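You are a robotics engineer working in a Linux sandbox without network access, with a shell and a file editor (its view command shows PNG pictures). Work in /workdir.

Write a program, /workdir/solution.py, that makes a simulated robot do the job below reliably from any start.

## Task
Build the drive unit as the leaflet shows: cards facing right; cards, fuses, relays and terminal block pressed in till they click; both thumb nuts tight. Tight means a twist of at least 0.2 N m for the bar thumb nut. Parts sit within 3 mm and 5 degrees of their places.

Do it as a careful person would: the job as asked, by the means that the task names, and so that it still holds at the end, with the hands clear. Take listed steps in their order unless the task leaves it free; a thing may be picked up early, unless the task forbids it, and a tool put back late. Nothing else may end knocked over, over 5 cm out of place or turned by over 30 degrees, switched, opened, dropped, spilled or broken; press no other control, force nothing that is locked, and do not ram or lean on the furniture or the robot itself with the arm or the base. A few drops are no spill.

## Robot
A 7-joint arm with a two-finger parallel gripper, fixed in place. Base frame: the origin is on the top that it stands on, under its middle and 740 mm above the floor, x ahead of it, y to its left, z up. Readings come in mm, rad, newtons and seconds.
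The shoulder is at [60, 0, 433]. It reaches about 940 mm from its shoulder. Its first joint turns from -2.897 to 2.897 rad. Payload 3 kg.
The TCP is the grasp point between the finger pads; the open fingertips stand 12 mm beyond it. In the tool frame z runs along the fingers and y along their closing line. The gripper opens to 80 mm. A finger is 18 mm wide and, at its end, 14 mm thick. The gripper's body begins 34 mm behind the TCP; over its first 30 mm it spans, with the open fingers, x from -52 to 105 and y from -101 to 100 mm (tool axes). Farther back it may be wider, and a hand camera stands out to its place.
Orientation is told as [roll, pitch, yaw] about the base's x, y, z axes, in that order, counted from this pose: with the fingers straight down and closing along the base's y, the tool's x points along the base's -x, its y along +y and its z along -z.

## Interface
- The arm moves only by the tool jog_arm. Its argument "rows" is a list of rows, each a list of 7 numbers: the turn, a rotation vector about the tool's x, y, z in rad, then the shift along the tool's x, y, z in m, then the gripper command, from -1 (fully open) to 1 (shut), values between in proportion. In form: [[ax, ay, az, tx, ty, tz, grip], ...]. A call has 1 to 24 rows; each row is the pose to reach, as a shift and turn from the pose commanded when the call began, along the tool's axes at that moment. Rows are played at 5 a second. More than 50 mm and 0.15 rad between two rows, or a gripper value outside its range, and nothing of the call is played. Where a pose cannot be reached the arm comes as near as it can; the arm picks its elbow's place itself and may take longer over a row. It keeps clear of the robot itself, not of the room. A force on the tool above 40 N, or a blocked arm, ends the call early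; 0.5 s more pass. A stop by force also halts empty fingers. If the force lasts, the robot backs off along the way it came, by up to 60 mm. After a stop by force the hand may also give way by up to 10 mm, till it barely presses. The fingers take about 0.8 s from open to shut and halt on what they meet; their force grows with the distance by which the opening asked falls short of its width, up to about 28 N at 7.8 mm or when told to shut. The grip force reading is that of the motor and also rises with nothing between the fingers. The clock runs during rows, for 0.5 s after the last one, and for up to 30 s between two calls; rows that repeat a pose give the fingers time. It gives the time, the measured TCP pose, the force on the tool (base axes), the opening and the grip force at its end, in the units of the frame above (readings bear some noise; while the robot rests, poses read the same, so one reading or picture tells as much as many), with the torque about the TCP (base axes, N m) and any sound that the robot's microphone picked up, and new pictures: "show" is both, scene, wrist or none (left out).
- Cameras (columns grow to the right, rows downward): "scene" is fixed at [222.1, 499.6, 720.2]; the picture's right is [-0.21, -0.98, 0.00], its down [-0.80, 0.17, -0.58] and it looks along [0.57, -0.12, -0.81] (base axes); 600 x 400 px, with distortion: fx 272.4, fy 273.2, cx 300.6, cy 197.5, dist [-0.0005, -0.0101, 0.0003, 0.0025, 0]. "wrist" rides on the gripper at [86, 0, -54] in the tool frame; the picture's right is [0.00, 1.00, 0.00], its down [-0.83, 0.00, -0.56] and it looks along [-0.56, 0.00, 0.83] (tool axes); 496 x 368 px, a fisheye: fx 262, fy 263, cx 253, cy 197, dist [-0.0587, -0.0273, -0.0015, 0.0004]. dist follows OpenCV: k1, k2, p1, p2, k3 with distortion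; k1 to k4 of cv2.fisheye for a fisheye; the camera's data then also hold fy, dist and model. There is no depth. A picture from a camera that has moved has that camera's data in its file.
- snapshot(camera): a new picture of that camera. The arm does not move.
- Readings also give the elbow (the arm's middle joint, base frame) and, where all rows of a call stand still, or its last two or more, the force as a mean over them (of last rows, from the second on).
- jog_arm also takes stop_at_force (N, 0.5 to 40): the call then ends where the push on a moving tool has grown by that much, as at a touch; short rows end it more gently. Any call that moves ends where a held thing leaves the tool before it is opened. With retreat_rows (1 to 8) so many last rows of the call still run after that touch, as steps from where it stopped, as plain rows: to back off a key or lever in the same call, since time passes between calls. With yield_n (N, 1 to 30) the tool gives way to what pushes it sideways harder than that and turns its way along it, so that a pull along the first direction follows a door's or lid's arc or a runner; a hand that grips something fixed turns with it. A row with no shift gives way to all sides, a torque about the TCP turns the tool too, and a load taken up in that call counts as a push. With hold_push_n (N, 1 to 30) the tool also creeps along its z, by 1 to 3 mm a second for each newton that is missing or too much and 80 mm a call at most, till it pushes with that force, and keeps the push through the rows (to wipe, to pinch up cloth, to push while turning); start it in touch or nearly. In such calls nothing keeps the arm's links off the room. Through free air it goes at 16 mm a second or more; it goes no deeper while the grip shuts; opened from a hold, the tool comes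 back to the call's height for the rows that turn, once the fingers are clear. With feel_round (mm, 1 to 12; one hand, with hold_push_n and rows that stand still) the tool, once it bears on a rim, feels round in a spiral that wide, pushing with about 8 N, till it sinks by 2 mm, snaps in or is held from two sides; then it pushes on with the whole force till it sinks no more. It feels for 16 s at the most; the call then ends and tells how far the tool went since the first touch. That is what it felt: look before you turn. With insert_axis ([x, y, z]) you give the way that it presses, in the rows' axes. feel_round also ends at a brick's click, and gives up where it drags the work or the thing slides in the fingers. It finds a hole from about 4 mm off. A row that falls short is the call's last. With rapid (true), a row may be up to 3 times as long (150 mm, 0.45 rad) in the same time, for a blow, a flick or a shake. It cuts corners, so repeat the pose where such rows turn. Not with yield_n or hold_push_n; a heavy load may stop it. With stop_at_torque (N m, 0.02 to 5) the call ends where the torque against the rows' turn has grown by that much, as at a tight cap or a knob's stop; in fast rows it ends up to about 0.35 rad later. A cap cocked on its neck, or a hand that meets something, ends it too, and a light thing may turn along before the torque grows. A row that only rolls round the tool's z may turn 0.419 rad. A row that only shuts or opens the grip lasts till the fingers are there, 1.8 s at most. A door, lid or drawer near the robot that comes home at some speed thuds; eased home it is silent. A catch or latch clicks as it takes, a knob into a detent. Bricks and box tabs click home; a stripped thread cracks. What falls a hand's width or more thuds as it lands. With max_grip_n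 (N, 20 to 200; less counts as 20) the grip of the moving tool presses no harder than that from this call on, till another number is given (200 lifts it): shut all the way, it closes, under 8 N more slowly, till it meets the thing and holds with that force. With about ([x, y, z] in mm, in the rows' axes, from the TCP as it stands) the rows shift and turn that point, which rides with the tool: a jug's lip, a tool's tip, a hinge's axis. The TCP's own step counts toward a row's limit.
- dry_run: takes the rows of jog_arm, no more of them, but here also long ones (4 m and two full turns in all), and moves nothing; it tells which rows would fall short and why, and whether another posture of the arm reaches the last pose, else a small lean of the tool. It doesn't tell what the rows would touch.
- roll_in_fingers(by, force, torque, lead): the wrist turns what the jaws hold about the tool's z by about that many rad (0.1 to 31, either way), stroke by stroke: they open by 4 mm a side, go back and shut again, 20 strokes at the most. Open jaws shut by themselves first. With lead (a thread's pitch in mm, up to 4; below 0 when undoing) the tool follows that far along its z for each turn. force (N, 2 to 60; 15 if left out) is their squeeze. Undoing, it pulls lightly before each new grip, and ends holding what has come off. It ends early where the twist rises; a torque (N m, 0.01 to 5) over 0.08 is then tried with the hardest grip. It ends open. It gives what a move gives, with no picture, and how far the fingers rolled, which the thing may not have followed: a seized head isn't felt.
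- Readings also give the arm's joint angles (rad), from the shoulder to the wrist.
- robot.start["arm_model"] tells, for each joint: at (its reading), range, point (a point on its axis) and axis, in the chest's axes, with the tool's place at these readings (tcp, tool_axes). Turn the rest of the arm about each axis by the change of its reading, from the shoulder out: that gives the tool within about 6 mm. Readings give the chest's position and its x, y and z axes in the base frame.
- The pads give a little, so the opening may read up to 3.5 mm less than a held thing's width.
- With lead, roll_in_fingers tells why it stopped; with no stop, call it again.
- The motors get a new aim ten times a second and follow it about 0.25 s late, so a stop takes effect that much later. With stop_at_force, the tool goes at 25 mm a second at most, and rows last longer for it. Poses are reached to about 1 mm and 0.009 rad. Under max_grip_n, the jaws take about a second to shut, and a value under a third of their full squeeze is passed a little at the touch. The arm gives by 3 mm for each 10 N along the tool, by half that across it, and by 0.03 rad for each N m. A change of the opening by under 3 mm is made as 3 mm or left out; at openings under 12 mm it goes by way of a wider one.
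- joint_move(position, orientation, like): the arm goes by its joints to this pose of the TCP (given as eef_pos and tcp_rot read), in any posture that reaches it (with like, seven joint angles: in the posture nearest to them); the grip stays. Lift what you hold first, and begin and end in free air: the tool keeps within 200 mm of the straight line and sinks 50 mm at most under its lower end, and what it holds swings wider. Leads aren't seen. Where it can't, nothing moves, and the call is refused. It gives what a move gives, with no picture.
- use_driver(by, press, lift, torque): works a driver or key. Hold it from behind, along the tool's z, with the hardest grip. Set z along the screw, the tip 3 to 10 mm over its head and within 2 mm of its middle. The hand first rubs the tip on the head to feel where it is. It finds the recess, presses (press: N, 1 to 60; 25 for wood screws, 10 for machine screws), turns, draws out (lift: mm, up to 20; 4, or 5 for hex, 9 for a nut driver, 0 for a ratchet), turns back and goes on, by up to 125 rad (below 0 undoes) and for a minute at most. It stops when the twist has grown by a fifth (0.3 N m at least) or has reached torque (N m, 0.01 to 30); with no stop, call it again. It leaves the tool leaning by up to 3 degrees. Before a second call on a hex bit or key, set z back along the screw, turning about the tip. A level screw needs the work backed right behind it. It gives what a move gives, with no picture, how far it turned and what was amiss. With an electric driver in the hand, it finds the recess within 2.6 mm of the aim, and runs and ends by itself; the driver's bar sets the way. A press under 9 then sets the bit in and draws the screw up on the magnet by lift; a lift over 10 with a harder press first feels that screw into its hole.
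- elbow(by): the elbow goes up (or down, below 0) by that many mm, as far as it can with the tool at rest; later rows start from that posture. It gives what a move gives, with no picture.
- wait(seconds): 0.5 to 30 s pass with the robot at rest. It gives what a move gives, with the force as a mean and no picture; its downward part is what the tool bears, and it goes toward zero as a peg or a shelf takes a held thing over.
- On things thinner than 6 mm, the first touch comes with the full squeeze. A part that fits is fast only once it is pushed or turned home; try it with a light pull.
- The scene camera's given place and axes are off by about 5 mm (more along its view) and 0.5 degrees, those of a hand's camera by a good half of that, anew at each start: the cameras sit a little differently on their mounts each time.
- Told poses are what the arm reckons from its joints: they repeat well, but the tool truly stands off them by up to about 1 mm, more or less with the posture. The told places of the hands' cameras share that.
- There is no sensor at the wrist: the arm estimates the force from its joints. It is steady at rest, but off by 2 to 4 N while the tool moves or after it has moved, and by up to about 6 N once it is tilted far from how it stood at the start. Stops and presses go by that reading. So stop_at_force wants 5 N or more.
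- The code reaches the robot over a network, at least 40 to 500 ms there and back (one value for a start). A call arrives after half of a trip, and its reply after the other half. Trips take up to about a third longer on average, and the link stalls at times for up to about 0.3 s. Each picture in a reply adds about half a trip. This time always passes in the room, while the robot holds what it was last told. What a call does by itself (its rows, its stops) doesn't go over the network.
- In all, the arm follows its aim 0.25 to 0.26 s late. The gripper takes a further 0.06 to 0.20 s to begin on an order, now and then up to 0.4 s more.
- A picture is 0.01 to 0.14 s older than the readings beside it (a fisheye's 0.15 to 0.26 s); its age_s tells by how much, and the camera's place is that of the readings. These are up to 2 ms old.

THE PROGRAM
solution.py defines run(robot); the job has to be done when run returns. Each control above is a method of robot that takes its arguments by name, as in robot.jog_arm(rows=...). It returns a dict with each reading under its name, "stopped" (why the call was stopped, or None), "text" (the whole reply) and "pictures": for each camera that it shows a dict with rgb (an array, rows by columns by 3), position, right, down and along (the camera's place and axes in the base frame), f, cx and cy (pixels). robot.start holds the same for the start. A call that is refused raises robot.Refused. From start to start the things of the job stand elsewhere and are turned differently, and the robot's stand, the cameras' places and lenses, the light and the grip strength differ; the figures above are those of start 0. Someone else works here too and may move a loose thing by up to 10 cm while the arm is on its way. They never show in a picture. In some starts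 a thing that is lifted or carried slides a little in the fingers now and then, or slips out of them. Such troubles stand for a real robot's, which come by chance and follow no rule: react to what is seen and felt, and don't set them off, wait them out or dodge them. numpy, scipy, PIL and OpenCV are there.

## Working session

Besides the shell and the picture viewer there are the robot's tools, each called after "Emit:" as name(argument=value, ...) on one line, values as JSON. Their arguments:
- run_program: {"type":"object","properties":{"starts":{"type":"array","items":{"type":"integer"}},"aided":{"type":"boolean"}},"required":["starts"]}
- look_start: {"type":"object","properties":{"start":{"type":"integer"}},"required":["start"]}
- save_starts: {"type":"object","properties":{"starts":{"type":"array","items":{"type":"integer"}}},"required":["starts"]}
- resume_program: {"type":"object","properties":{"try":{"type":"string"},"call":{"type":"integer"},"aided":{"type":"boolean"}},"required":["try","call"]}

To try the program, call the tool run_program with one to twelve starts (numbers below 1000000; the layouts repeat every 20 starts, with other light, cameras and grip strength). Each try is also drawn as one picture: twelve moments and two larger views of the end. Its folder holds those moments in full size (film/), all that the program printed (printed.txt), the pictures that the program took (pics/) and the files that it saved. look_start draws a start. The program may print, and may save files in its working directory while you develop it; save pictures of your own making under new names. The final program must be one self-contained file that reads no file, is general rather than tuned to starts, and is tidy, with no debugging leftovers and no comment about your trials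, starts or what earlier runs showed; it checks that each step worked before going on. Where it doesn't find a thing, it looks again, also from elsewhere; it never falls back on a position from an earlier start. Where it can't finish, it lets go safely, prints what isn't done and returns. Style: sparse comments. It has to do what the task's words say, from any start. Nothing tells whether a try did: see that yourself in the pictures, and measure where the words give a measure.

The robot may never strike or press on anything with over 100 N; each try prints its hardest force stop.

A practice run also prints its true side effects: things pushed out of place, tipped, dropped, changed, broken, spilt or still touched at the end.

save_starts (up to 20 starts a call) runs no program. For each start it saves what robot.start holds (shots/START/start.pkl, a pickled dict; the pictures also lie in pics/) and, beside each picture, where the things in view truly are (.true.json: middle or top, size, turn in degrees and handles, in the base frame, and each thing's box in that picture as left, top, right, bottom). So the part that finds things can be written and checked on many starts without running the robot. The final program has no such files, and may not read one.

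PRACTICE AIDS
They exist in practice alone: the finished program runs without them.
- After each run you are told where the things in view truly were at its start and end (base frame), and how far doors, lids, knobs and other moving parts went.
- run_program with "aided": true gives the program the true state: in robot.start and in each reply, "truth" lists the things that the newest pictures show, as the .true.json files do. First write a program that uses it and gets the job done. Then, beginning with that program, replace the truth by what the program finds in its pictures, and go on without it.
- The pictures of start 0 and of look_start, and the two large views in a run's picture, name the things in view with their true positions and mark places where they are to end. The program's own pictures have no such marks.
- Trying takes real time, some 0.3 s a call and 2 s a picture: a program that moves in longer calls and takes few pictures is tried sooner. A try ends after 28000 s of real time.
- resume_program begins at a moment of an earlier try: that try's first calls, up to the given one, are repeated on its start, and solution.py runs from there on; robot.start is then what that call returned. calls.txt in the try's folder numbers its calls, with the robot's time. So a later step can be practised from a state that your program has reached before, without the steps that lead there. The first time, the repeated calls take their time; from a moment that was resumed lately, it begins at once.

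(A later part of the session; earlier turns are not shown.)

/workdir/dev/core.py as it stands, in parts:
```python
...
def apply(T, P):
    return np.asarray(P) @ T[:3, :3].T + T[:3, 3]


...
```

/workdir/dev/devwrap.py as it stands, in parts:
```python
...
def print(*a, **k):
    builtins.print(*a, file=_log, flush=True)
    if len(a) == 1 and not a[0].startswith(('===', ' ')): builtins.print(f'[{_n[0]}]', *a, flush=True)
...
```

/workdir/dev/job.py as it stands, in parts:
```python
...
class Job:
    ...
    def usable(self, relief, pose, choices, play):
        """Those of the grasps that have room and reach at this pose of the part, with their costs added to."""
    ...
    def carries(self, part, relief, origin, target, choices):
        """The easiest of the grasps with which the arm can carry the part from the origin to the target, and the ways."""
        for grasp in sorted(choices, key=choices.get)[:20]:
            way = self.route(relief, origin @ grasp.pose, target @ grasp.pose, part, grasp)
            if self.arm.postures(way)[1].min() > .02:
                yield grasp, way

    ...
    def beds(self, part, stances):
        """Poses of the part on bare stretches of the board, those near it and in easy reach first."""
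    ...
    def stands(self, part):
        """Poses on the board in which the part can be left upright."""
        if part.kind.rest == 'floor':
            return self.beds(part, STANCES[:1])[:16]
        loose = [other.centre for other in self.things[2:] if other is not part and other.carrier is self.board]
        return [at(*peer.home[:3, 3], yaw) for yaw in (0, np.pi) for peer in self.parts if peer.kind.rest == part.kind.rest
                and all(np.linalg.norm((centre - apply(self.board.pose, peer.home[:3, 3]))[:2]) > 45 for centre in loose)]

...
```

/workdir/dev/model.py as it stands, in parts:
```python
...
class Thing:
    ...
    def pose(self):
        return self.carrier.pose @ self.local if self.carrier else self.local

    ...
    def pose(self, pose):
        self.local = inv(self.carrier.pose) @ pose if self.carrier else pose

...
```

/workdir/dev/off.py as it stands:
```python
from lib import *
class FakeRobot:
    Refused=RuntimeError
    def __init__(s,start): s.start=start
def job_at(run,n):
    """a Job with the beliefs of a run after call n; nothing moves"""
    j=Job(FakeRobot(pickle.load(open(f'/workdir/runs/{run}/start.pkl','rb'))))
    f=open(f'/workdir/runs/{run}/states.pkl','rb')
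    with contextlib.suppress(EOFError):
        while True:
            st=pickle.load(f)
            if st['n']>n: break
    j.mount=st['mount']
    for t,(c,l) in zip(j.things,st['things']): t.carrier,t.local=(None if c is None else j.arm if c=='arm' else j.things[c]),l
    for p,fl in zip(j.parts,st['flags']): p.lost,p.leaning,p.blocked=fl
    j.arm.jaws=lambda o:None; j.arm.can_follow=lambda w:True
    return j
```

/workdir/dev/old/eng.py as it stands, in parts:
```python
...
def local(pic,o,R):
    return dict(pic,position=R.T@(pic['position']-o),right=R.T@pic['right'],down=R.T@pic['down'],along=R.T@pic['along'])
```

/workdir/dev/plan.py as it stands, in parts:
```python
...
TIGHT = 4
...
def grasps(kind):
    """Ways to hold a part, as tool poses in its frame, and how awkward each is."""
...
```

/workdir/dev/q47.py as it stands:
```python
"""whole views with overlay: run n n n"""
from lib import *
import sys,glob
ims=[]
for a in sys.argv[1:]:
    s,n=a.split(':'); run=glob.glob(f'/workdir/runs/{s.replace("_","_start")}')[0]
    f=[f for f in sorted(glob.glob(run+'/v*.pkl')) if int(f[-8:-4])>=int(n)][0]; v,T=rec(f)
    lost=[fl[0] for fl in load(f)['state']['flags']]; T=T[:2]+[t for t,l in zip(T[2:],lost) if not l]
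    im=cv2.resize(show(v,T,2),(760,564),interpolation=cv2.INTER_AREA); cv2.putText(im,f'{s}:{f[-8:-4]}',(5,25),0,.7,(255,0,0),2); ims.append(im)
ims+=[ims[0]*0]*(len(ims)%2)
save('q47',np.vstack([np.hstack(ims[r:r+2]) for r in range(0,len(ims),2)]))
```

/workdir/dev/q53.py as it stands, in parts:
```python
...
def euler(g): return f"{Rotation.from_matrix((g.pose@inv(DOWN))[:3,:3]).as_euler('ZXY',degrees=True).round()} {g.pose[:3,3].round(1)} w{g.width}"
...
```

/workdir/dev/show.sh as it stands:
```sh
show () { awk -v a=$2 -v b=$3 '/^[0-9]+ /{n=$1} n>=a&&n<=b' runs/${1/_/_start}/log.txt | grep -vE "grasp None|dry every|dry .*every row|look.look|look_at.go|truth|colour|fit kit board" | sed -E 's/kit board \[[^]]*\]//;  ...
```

View /workdir/pics/q46.png

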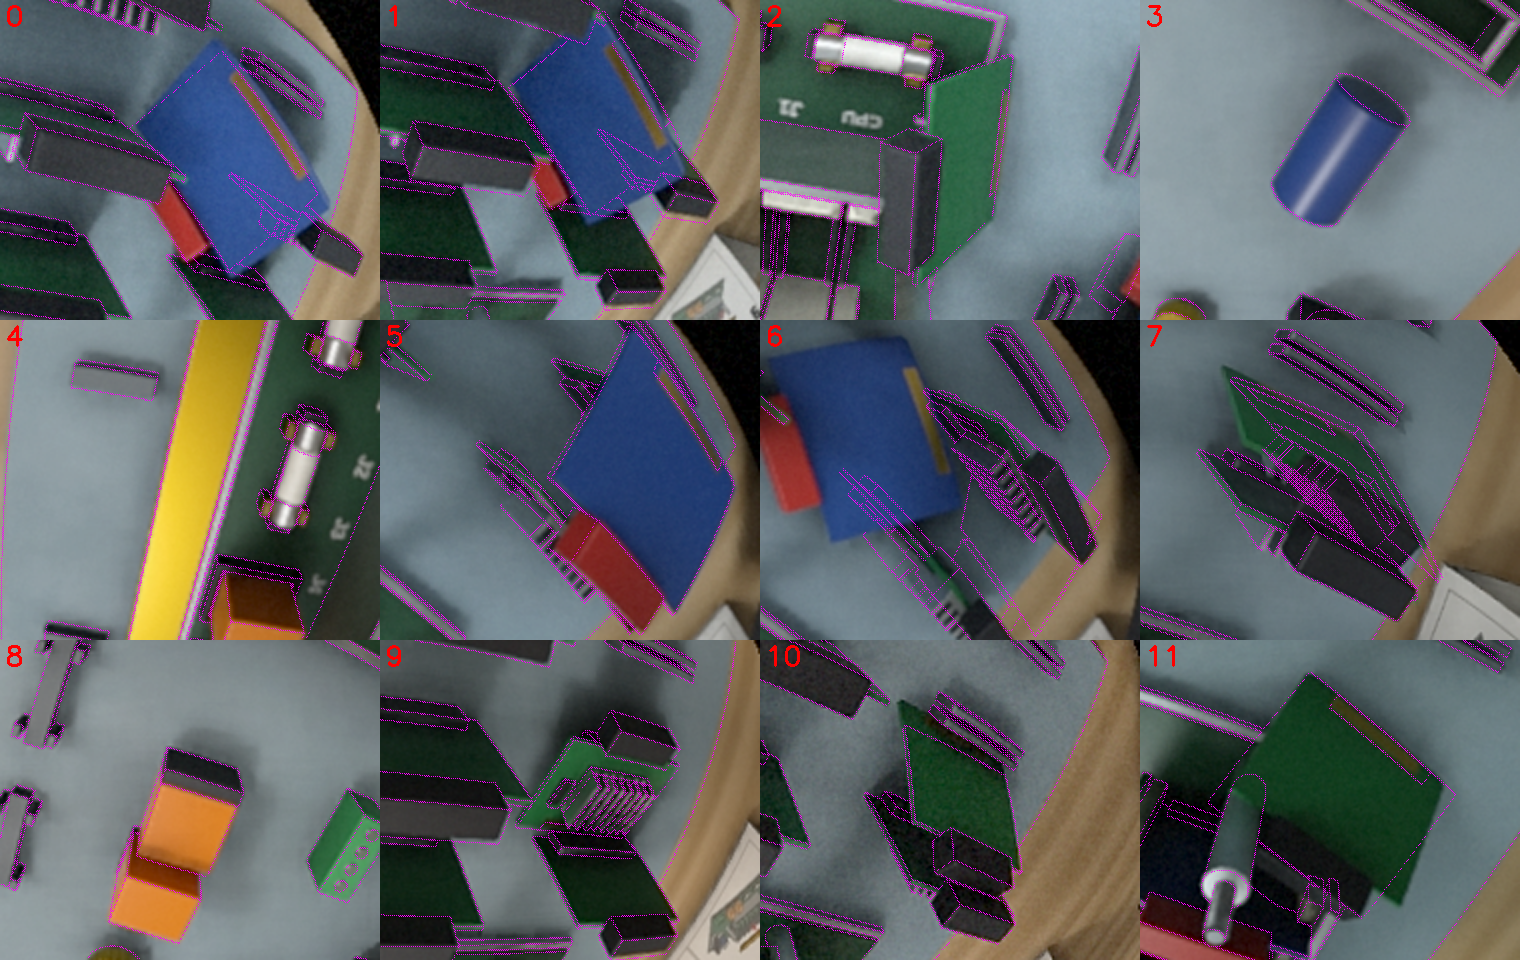

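View /workdir/pics/q51.png

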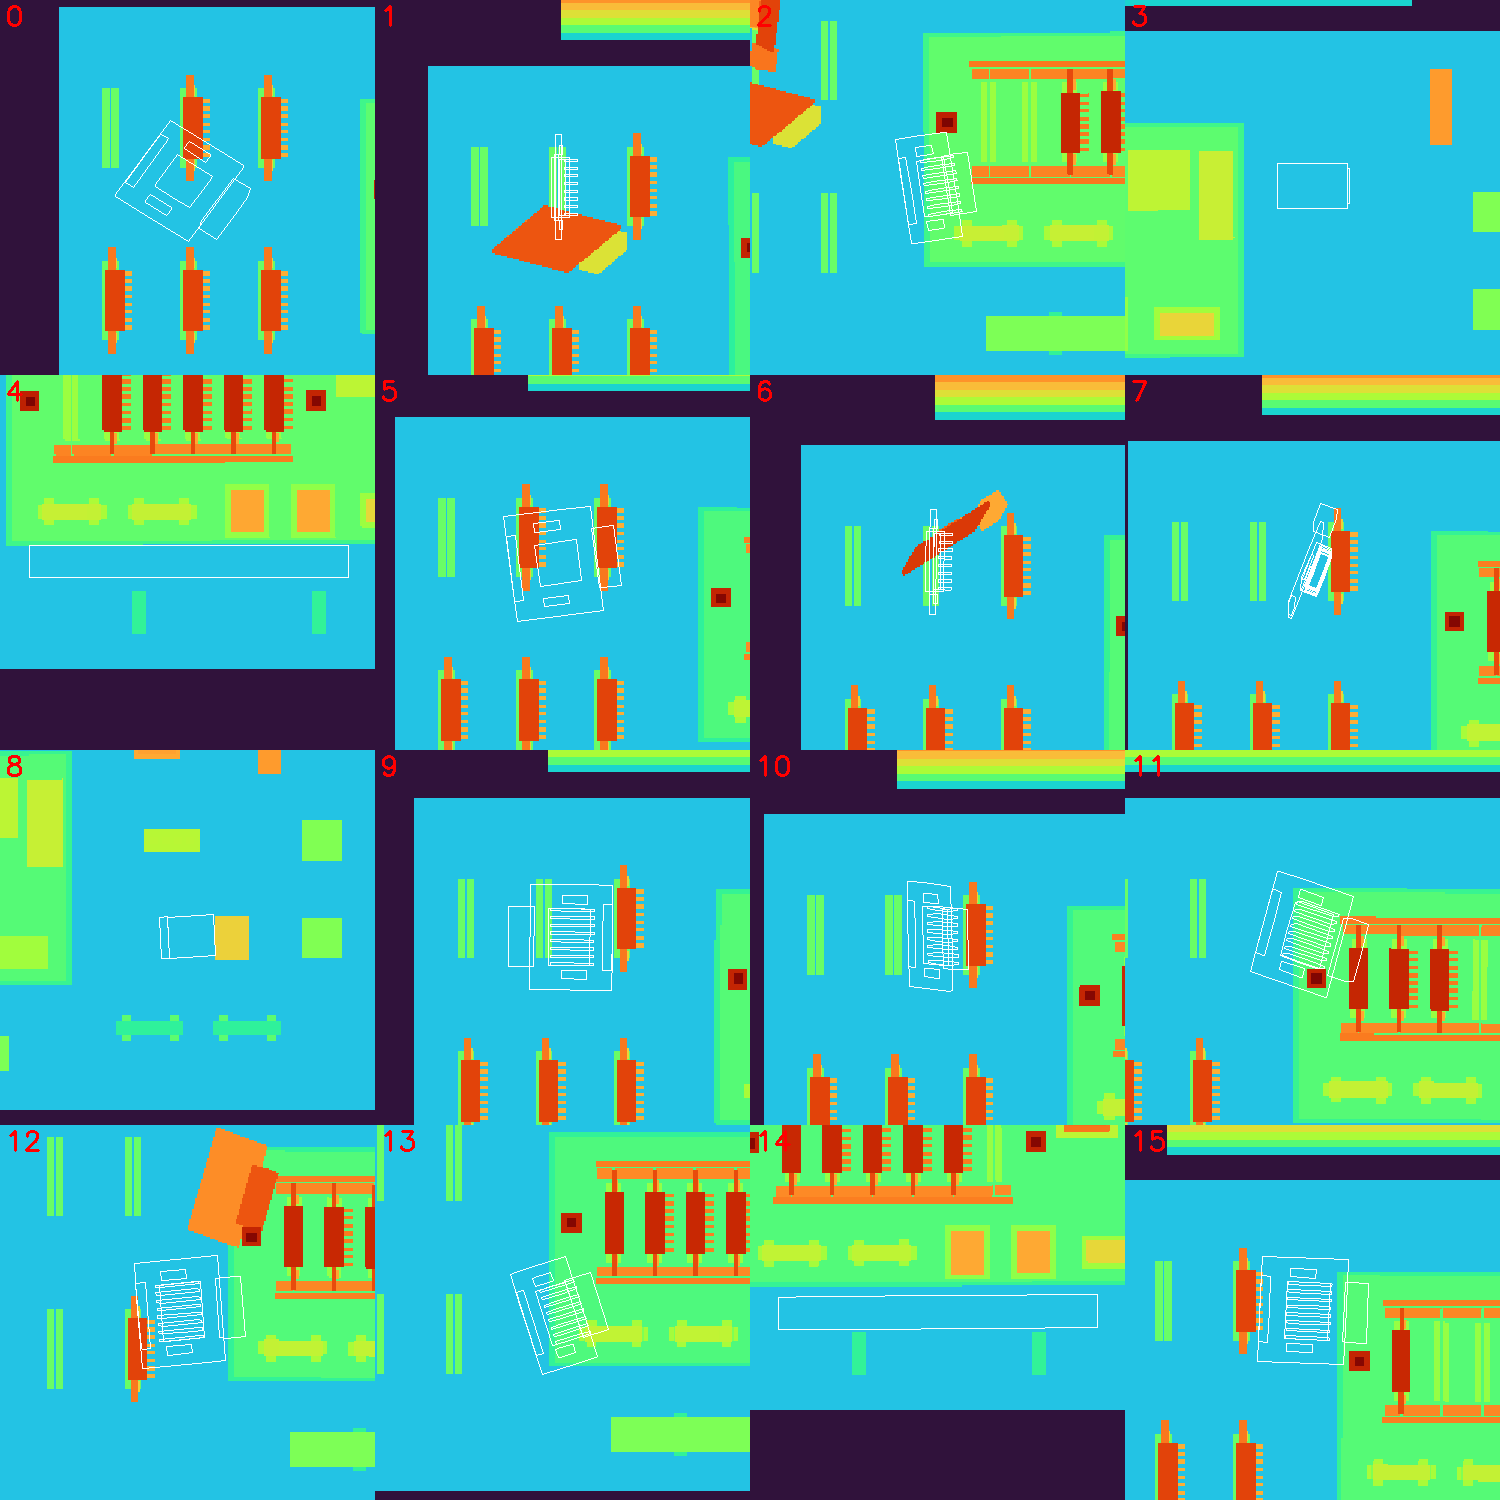

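```bash
cd /workdir/dev; export OMP_NUM_THREADS=1 OPENBLAS_NUM_THREADS=1; cat > q70.py <<'E'
from off import *
from q53 import euler
import sys
for a in sys.argv[1:]:
    s,k,n=a.split(':'); j=job_at('039_start'+s,int(n)); p=j.parts[int(k)]; p.lost=False
    relief, seat, every = j.relief(p), j.chassis.pose @ p.seat, grasps(p.kind)
    wanted=j.usable(relief,seat,every,6); first=j.usable(relief,p.pose,every,10)
    steep=[g for g in every if (p.pose@g.pose)[2,2]<-.5]
    room=[g for g in steep if all(relief.room(p.pose@g.pose,g.width+gap)>0 for gap in (TIGHT,-2))]
    print(a,p.name,apply(p.local,p.middle).round(),'up',p.local[:3,2].round(2),'low',apply(p.local,p.hull)[:,2].min().round(1),'every',len(every),'steep',len(steep),'room',len(room),'first',len(first),'wanted',len(wanted))
    for g in sorted(first,key=first.get)[:4]: print('   first',euler(g))
    for name,spots in (('stands',j.stands(p)),('beds',j.beds(p,p.kind.stances)[:120])):
        a_=b_=c_=0
        for spot in spots:
            place=j.board.pose@spot
            on=any(j.carries(p,relief,place,seat,j.usable(relief,place,wanted,10))); to=j.usable(relief,place,first,6); ok=any(j.carries(p,relief,p.pose,place,to))
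            a_+=on; b_+=ok; c_+=on and ok
        print('  ',name,len(spots),'onward',a_,'reachable',b_,'both',c_,flush=True)
E
(python3 q70.py 81:5:212 85:2:92 80:7:538 > /tmp/a.txt 2>&1 &) ; timeout 500 python3 q70.py 80:12:629 82:7:521 88:10:475 2>&1; cat /tmp/a.txt
```

```text
80:12:629 axis card [-137.  -25.   39.] up [0.55 0.09 0.83] low 10.0 every 746 steep 328 room 0 first 0 wanted 224
   stands 10 onward 9 reachable 0 both 0
   beds 96 onward 1 reachable 0 both 0
82:7:521 processor card [-225.   14.   18.] up [ 0.85 -0.52  0.02] low 6.8 every 638 steep 220 room 19 first 6 wanted 170
   first [100. -90.   0.] [-15.1 -11.2  64.8] w14
   first [-80.  90.   0.] [-15.1 -11.2  64.8] w14
   first [100. -90.   0.] [-15.1   0.8  64.8] w14
   first [-80.  90.   0.] [-15.1   0.8  64.8] w14
   stands 10 onward 8 reachable 0 both 0
   beds 96 onward 0 reachable 0 both 0
88:10:475 axis card [-142.   48.   40.] up [ 0.55 -0.2   0.81] low 10.3 every 746 steep 342 room 3 first 0 wanted 172
   stands 10 onward 9 reachable 0 both 0
   beds 96 onward 0 reachable 0 both 0
81:5:212 capacitor [196.  36.  24.] up [ 1. -0. -0.] low 8.6 every 1984 steep 416 room 123 first 119 wanted 283
   first [-180.    0.   65.] [-5.  -0.  39.3] w30
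   first [-180.    0.   65.] [-3.6 -0.  38.7] w30
   first [-180.    0.   65.] [-6.3 -0.  40. ] w30
   first [ -0.   0. -78.] [-3.9  0.  37.8] w30
   stands 16 onward 16 reachable 0 both 0
   beds 120 onward 36 reachable 20 both 0
```

```bash
cd /workdir; source dev/show.sh; show 039_92 455 530 170 | grep -v "like\|fit \|dry" | head -70
```

```text
455 925s insert.lower 1 seat [ 0.2 -0.2 42.6 -1.9 2.1 -2. ] F [0.6 1.3 0.2] w 39.0 
456 926s insert.lower 1 seat [ 0.3 -0.4 40.4 -1.9 2.1 -2. ] F [0.9 1.6 0.6] w 39.0 
457 927s insert.lower 1 seat [-0.3 -0.3 34.2 -1. -1.9 -1.7] F [1.3 1.6 2.4] w 39.0 
458 928s insert.lower 1 seat [ 0.4 -0. 28.2 1. -2.9 -1.2] F [-0.6 2. 6.1] w 39.0 
459 929s insert.lower 1 seat [ 0.5 -0.2 21.9 -1. -1.9 -1.7] F [-0.9 1.5 6. ] w 39.0 
460 930s insert.lower 1 seat [ 0.4 0.1 14.4 -1. -2.9 -1.7] F [0.4 1.1 5.3] w 39.0 
461 931s insert.lower 1 seat [ 0.3 0.1 9.1 -1. -2.9 -1.7] F [0.4 1.1 4.1] w 39.0 
462 932s insert.lower 1 seat [ 0.1 0.1 7.1 0. -4.9 -1.5] F [1. 1.3 5.6] w 39.0 
463 933s insert.lower 1 seat [ 0.3 0.1 5.7 -1. -0.9 -2.7] F [-0.9 1.4 8.5] w 39.0 
464 934s insert.lower 1 seat [ 0.3 -0.1 4.5 -0.9 -4.9 -0.7] F [0.4 2.1 9.7] w 39.0 
465 935s insert.lower 1 seat [ 0.3 0. 3.5 -1. -1.9 -0.7] F [-1.4 2.2 10.7] w 39.0 
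466 936s insert.lower 1 seat [ 0.2 -0.1 1.2 -1. 1.1 -0.7] F [-1.3 2.7 10. ] w 39.0 heard: snap
467 937s insert.lower 1 seat [ 0.4 0. 0.1 -1.9 -1.9 1. ] F [-0.5 3.3 10.1] w 39.0 
468 938s insert.lower 1 seat [ 0.4 0. 0.1 -1.9 -1.9 1. ] F [-2.1 3.7 15.3] w 39.0 
469 939s insert.lower 1 seat [ 0.4 0. 0.1 -1.9 -1.9 1. ] F [0.4 2.1 5.6] w 39.0 
470 941s insert.let_go 1 seat [ 0.3 -0. 0. -1.9 -1.9 1. ] F [0.2 0.8 0.3] w 46.0 
471 942s insert.let_go 3 tcp [ -6. 18.3 114.7] F [ 1.6 -0.1 -0.3] w 46.0 
472 944s withdraw.go 6 tcp [ 0.3 -20.1 189.8] F [ 2. 1.3 -0.2] w 46.0 q [ 0.3 0.3 0.1 2.4 -0. 0.5 -0.4] 
=== part 8 axis card call 472 real 1972s cpu
 hunt 1.7496862 [-196.32 54.52 21.15 0.06 1.57 -0.06]
 hunted [0.1 0.55 0.07 0.17 0.22 0.55 0.57 0.07] [-0.13 1.82 0.08 0.72 0.69 1.82 1.08 -0.02] 5 False [-197.13 53.48 12.36 -0. 1.34 -0.06]
 grasp (([100., -90., 0.]), ([-15.1, 24.8, 64.8]), 14)
483 993s shift_to.pick 1 tcp [-112.9 64.7 139.2] F [-0.5 -0.2 0.1] w 24.2 
484 997s pick.go 16 tcp [-137.3 76.5 100.1] F [ 2.8 0.3 -1.3] w 24.2 q [ 0.2 0.5 -0.1 2.8 -0.9 -0.4 -1.4] 
486 1007s shift_to.pick 4 tcp [-135.7 75.7 62.8] F [ 3. 2.1 -0. ] w 24.2 
488 1016s shift_to.pick 3 tcp [-134.5 74.4 44. ] F [3.2 2.6 1.5] w 24.2 stopped in row 3: the force on the tool changed by as much as was asked; the commanded pose now li
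axis card: the hand touched something
489 1017s install.recover 1 tcp [-134.7 74.4 44. ] F [3. 2.5 1.5] w 24.2 
490 1020s install.recover 6 tcp [-134.4 74.2 93.7] F [ 1.4 -0.4 -0.4] w 24.2 
495 1059s fetch.shove 1 tcp [-207.6 -56.5 118.9] F [ 1.6 0.5 -0.4] w 80.1 
496 1062s shove.go 9 tcp [-171.8 52.4 61.3] F [ 3. -0.1 0.6] w 80.1 q [ 0.4 0.5 -0.2 2.8 -0.4 -0.2 -0.1] 
497 1064s fetch.shove 4 tcp [-171.3 52.3 25.5] F [ 2. -0.3 0.5] w 80.1 
498 1066s fetch.shove 3 tcp [-171. 75.9 26.7] F [ 1.3 -0.6 0.8] w 80.1 
499 1067s fetch.shove 1 tcp [-170.5 73.4 26.4] F [ 1. -0.6 0.5] w 80.1 
500 1068s shove.recover 1 tcp [-170.5 73.5 26.4] F [ 0.8 -0.6 0.5] w 80.1 
501 1071s shove.recover 6 tcp [-170.1 72.7 76.5] F [ 0.9 -0.1 -0.6] w 80.1 
 hunt 1.6632441 [-194.45 73.11 21.42 0.09 1.57 -0.09]
 hunted [0.12 0.59 0.21 0.16 0.2 0.59 0.61 0.27] [-0.08 1.8 0.53 0.46 0.52 1.8 1.05 0.75] 5 False [-194.51 73.07 15.02 0.07 1.39 -0.11]
 grasp (([ 90., -90., 0.]), ([-13.7, 12. , 64.8]), 14)
512 1120s shift_to.pick 1 tcp [-112.3 83.7 139.7] F [ 1.3 -1. 0.2] w 24.2 
513 1124s pick.go 14 tcp [-132.7 79.1 97.9] F [ 0.6 -1.2 -0.1] w 24.2 q [ 0. 0.5 0.2 2.5 -2.3 0. 0.2] 
515 1137s shift_to.pick 4 tcp [-133.4 78.5 60.4] F [ 0.8 0.5 -0.5] w 24.2 
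517 1146s shift_to.pick 3 tcp [-133.3 77.4 39.1] F [ 2.2 -0.5 0.6] w 24.2 stopped in row 3: the force on the tool changed by as much as was asked; the commanded pose now 
axis card: the hand touched something
518 1147s install.recover 1 tcp [-133.3 77.5 39.1] F [ 2.1 -0.6 0.2] w 24.2 
519 1150s install.recover 6 tcp [-131.8 77.9 89.2] F [ 1.5 -2.3 0.3] w 24.2 
523 1166s withdraw.go 13 tcp [-180.5 -52.3 137.8] F [ 0.7 0.7 -0.4] w 24.2 q [ 0.7 0.7 -0.8 2.3 -2.1 -0.6 2.1] out of reach, approached as far as the arm can: row 3 (row 
axis card: a pose was out of reach
524 1167s install.recover 1 tcp [-180.5 -52.3 137.8] F [ 0.7 0.6 -0.4] w 24.2 
525 1169s install.recover 4 tcp [-180.9 -52. 144.5] F [ 0.4 -0.2 -1.3] w 24.2 out of reach, approached as far as the arm can: row 2 (row 2: joint 6, 7 at its end (1 is at
526 1170s withdraw.go 12 tcp [-173.8 -49.8 149.5] F [ 1.4 -0.6 -1.1] w 24.2 q [ 0.7 0.6 -0.9 2.3 -2.1 -0.6 2.1] out of reach, approached as far as the arm can: row 2 (row
axis card: a pose was out of reach
527 1171s install.recover 1 tcp [-173.7 -49.9 149.4] F [ 1.7 -0.7 -1.2] w 24.2 
528 1172s install.recover 3 tcp [-174.6 -50.1 155. ] F [ 1.5 -0.5 -1.2] w 24.2 out of reach, approached as far as the arm can: row 2 (row 2: joint 6, 7 at its end (1 is a
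529 1174s withdraw.go 11 tcp [-166.4 -47.2 159.5] F [-0.1 -0.4 -0.9] w 24.2 q [ 0.8 0.6 -0.9 2.3 -2.2 -0.6 2.1] out of reach, approached as far as the arm can: row 2 (row
axis card: a pose was out of reach
530 1175s install.recover 1 tcp [-166.5 -47.2 159.4] F [-0.1 -0.1 -0.9] w 24.2 
```

```bash
cd /workdir; source dev/show.sh; cat /tmp/a.txt | tail -n +8; show 039_81 268 305 170 | grep "hunt" | head; grep "   truth" runs/039_start81/log.txt | awk 'NR%40==0' | head -3 | cut -c1-200; echo; show 039_83 537 632 150 | grep -v "like\|fit \|dry\|settle\|align\|recover\|pick" | cut -c1-130 | head -50
```

```text
85:2:92 relay [226. -45.  19.] up [ 1.    0.05 -0.  ] low 8.1 every 2976 steep 744 room 15 first 13 wanted 316
   first [180.  -0. 134.] [-7.2  0.  19.1] w28
   first [ -0.   0. -90.] [-4.  0. 19.] w28
   first [ -0.   0. -78.] [-5.4  0.  20. ] w28
   first [ -0.   0. -90.] [-5.5  0.  19. ] w28
   stands 16 onward 10 reachable 0 both 0
   beds 120 onward 27 reachable 8 both 0
80:7:538 processor card [-262.   20.   25.] up [ 0.76 -0.66  0.03] low 8.5 every 638 steep 206 room 89 first 61 wanted 170
   first [-90.  90.   0.] [-13.7   0.   64.8] w14
   first [ 90. -90.   0.] [-13.7   0.   64.8] w14
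   first [-90.  90.   0.] [-13.7  -6.   64.8] w14
   first [ 90. -90.   0.] [-13.7  -6.   64.8] w14
   stands 10 onward 8 reachable 0 both 0
   beds 96 onward 0 reachable 19 both 0
 hunt 0.43131498 [-292.88 83.64 14.66 -0.44 -1.52 -0.44]
 hunt 0.70092434 [-308.46 66.6 14.25 -1.36 1.1 1.37]
 hunted [0.2 0.22 0.07 0.04 0.03 0.03 0.1 0.09] [-19.33 -9.56 -5.75 -2.55 -3.64 0.07 -0.28 -6.6 ] 5 True [-330.55 106.93 14.94 0.43 1.55 -0.39]
 hunt 0.0 [-409.47 -83.01 71.25 2.13 2.31 0. ]
 hunt 0.0 [-27.68 181.82 73.88 -3.14 0.02 -0. ]
 hunt 0.5232307 [-239.34 314.86 73.61 -1.95 2.46 0. ]
   truth [('processor card', [190.0, 67.0, 22.0], 173.0, 103)]
   truth [('processor card', [190.0, 67.0, 22.0], 173.0, 103)]

DROP 11 axis card at row 3 of 16 far 42
axis card: it slipped out of the fingers
 hunt 1.0656501 [-267.22 74.28 20.8 0.24 1.56 -0.24]
 hunted [0.14 0.2 0.18 0.21 0.15 0.13 0.16 0.19] [-0.33 -0.1 -0.28 -0.26 -0.02 0.2 -0.64 -0.07] 5 True [-263.84 37.45 29.78 -0.24 
 hunt 0.13064498 [-18.46 -13.1 31.41 -1.16 1.24 1.16]
 hunt 0.6470228 [-220.16 -47.08 8.39 0. 0. 0.03]
 hunted [0.39 0.39 0.39 0.23 0.22 0.03 0.06 0.24] [ 1.16 0.93 0.93 -0.72 -0.03 -2.51 -1.72 -0.5 ] 0 False [-225.19 -46.75 7.62 -0.
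 grasp (([-0., 0., 15.]), ([-5.3, 0. , 76.6]), 40)
588 1135s insert.lower 1 seat [ 0.2 0.2 44.8 -1.6 -0.3 -5.4] F [ 0.8 -0.1 0.9] w 39.1 
589 1136s insert.lower 1 seat [-0.2 0.2 42.7 -1.6 0.7 3.6] F [-1. -0.6 1.6] w 39.1 
590 1137s insert.lower 1 seat [ 0.2 0. 40.8 -3.6 -1.3 4.1] F [-0.4 0.2 -0.4] w 39.1 
591 1138s insert.lower 1 seat [ 0.4 0.1 39.3 2.3 1.7 -2.4] F [-2.7 -0.3 1. ] w 39.1 
592 1139s insert.lower 1 seat [ 0.2 0.1 32.5 2.3 3.7 -1.4] F [-1.5 -2.2 3. ] w 39.1 
593 1140s insert.lower 1 seat [ 0.4 0. 27.4 1.3 3.7 0.8] F [-2.1 -0. 7.8] w 39.1 
594 1140s insert.lower 1 seat [ 0.6 0.1 19.9 4.2 -0.3 2.1] F [ 0.1 -1.7 5.9] w 39.1 
595 1141s insert.lower 1 seat [ 0.3 0.1 13.9 -1.6 -0.3 1.6] F [-2.3 -2.5 6.7] w 39.1 
596 1142s insert.lower 1 seat [ 0.4 0. 13.4 -3.6 -0.3 2.1] F [-6.8 0.7 19.7] w 39.1 
597 1143s insert.lower 1 seat [ 0.7 0.1 13.2 -3.6 -1.3 2.1] F [-2.2 -0.2 6.1] w 39.1 
axis card: it did not go in
606 1158s insert.lower 1 seat [-0.8 0.1 44.8 -3.2 6.2 -3.6] F [-0.6 0.1 2.4] w 39.1 
607 1159s insert.lower 1 seat [-0.7 0. 42.5 -3.2 4.2 -4.6] F [ 0.5 -1.2 1.4] w 39.1 
608 1160s insert.lower 1 seat [-0.1 0.2 40.1 -3.2 1.1 2.4] F [ 1.1 -0.2 -0.2] w 39.1 
609 1161s insert.lower 1 seat [-0.7 0.3 34.4 3.6 -0.8 -0.5] F [-0.4 -1.3 3.2] w 39.1 
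610 1162s insert.lower 1 seat [-0.6 0.2 28.3 3.6 1.2 -0.5] F [-0.9 -1.4 6.8] w 39.1 
611 1162s insert.lower 1 seat [-0.7 -0.1 21.5 -2.2 -5.8 -0.9] F [ 0.8 -1.1 5.9] w 39.1 
612 1163s insert.lower 1 seat [-0.6 0.1 14.3 -1.2 -0.8 -1.1] F [ 0.1 -1.1 5.9] w 39.1 
613 1164s insert.lower 1 seat [-0.9 -0.1 13.3 -5.1 -0.8 -4.1] F [-5.9 0.5 17.8] w 39.1 
614 1165s insert.lower 1 seat [-1. -0.1 13.2 -3.1 -2.8 -3.6] F [-2.1 -0.9 7.2] w 39.1 
axis card: it did not go in
623 1180s insert.lower 1 seat [ 1.2 0.1 44.9 -0.1 2.7 -10.8] F [ 1.1 -0.6 1.6] w 39.1 
624 1180s insert.lower 1 seat [ 0.8 -0.2 42.9 -1.1 4.7 -3.5] F [-0.8 -0.2 2.1] w 39.1 
625 1181s insert.lower 1 seat [ 0.2 0. 40.5 -0.2 4.7 -2.8] F [-2.1 0.1 1.6] w 39.1 
626 1182s insert.lower 1 seat [ 0.5 0.3 33.5 -0.1 2.7 -3.8] F [0.1 0.2 3.1] w 39.1 
627 1183s insert.lower 1 seat [ 0.6 0.3 28.7 -2.1 4.7 -5.2] F [-1.4 -0.4 6.9] w 39.1 
628 1184s insert.lower 1 seat [ 1. 0.4 21.5 1.8 0.7 -8.3] F [-1.7 2.3 6.4] w 39.1 
629 1184s insert.lower 1 seat [ 0.7 0.4 15.6 -0.1 4.7 -8.8] F [-5.9 1.3 12.2] w 39.1 
630 1185s insert.lower 1 seat [ 0.8 0.3 15.6 -0.1 2.7 -8.8] F [-2.1 0.6 3. ] w 39.1 
axis card: it did not go in
```

```bash
cd /workdir/dev; python3 q47.py 039_81:274 039_81:278 039_83:586 039_83:605
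```

```text
(no output)
```

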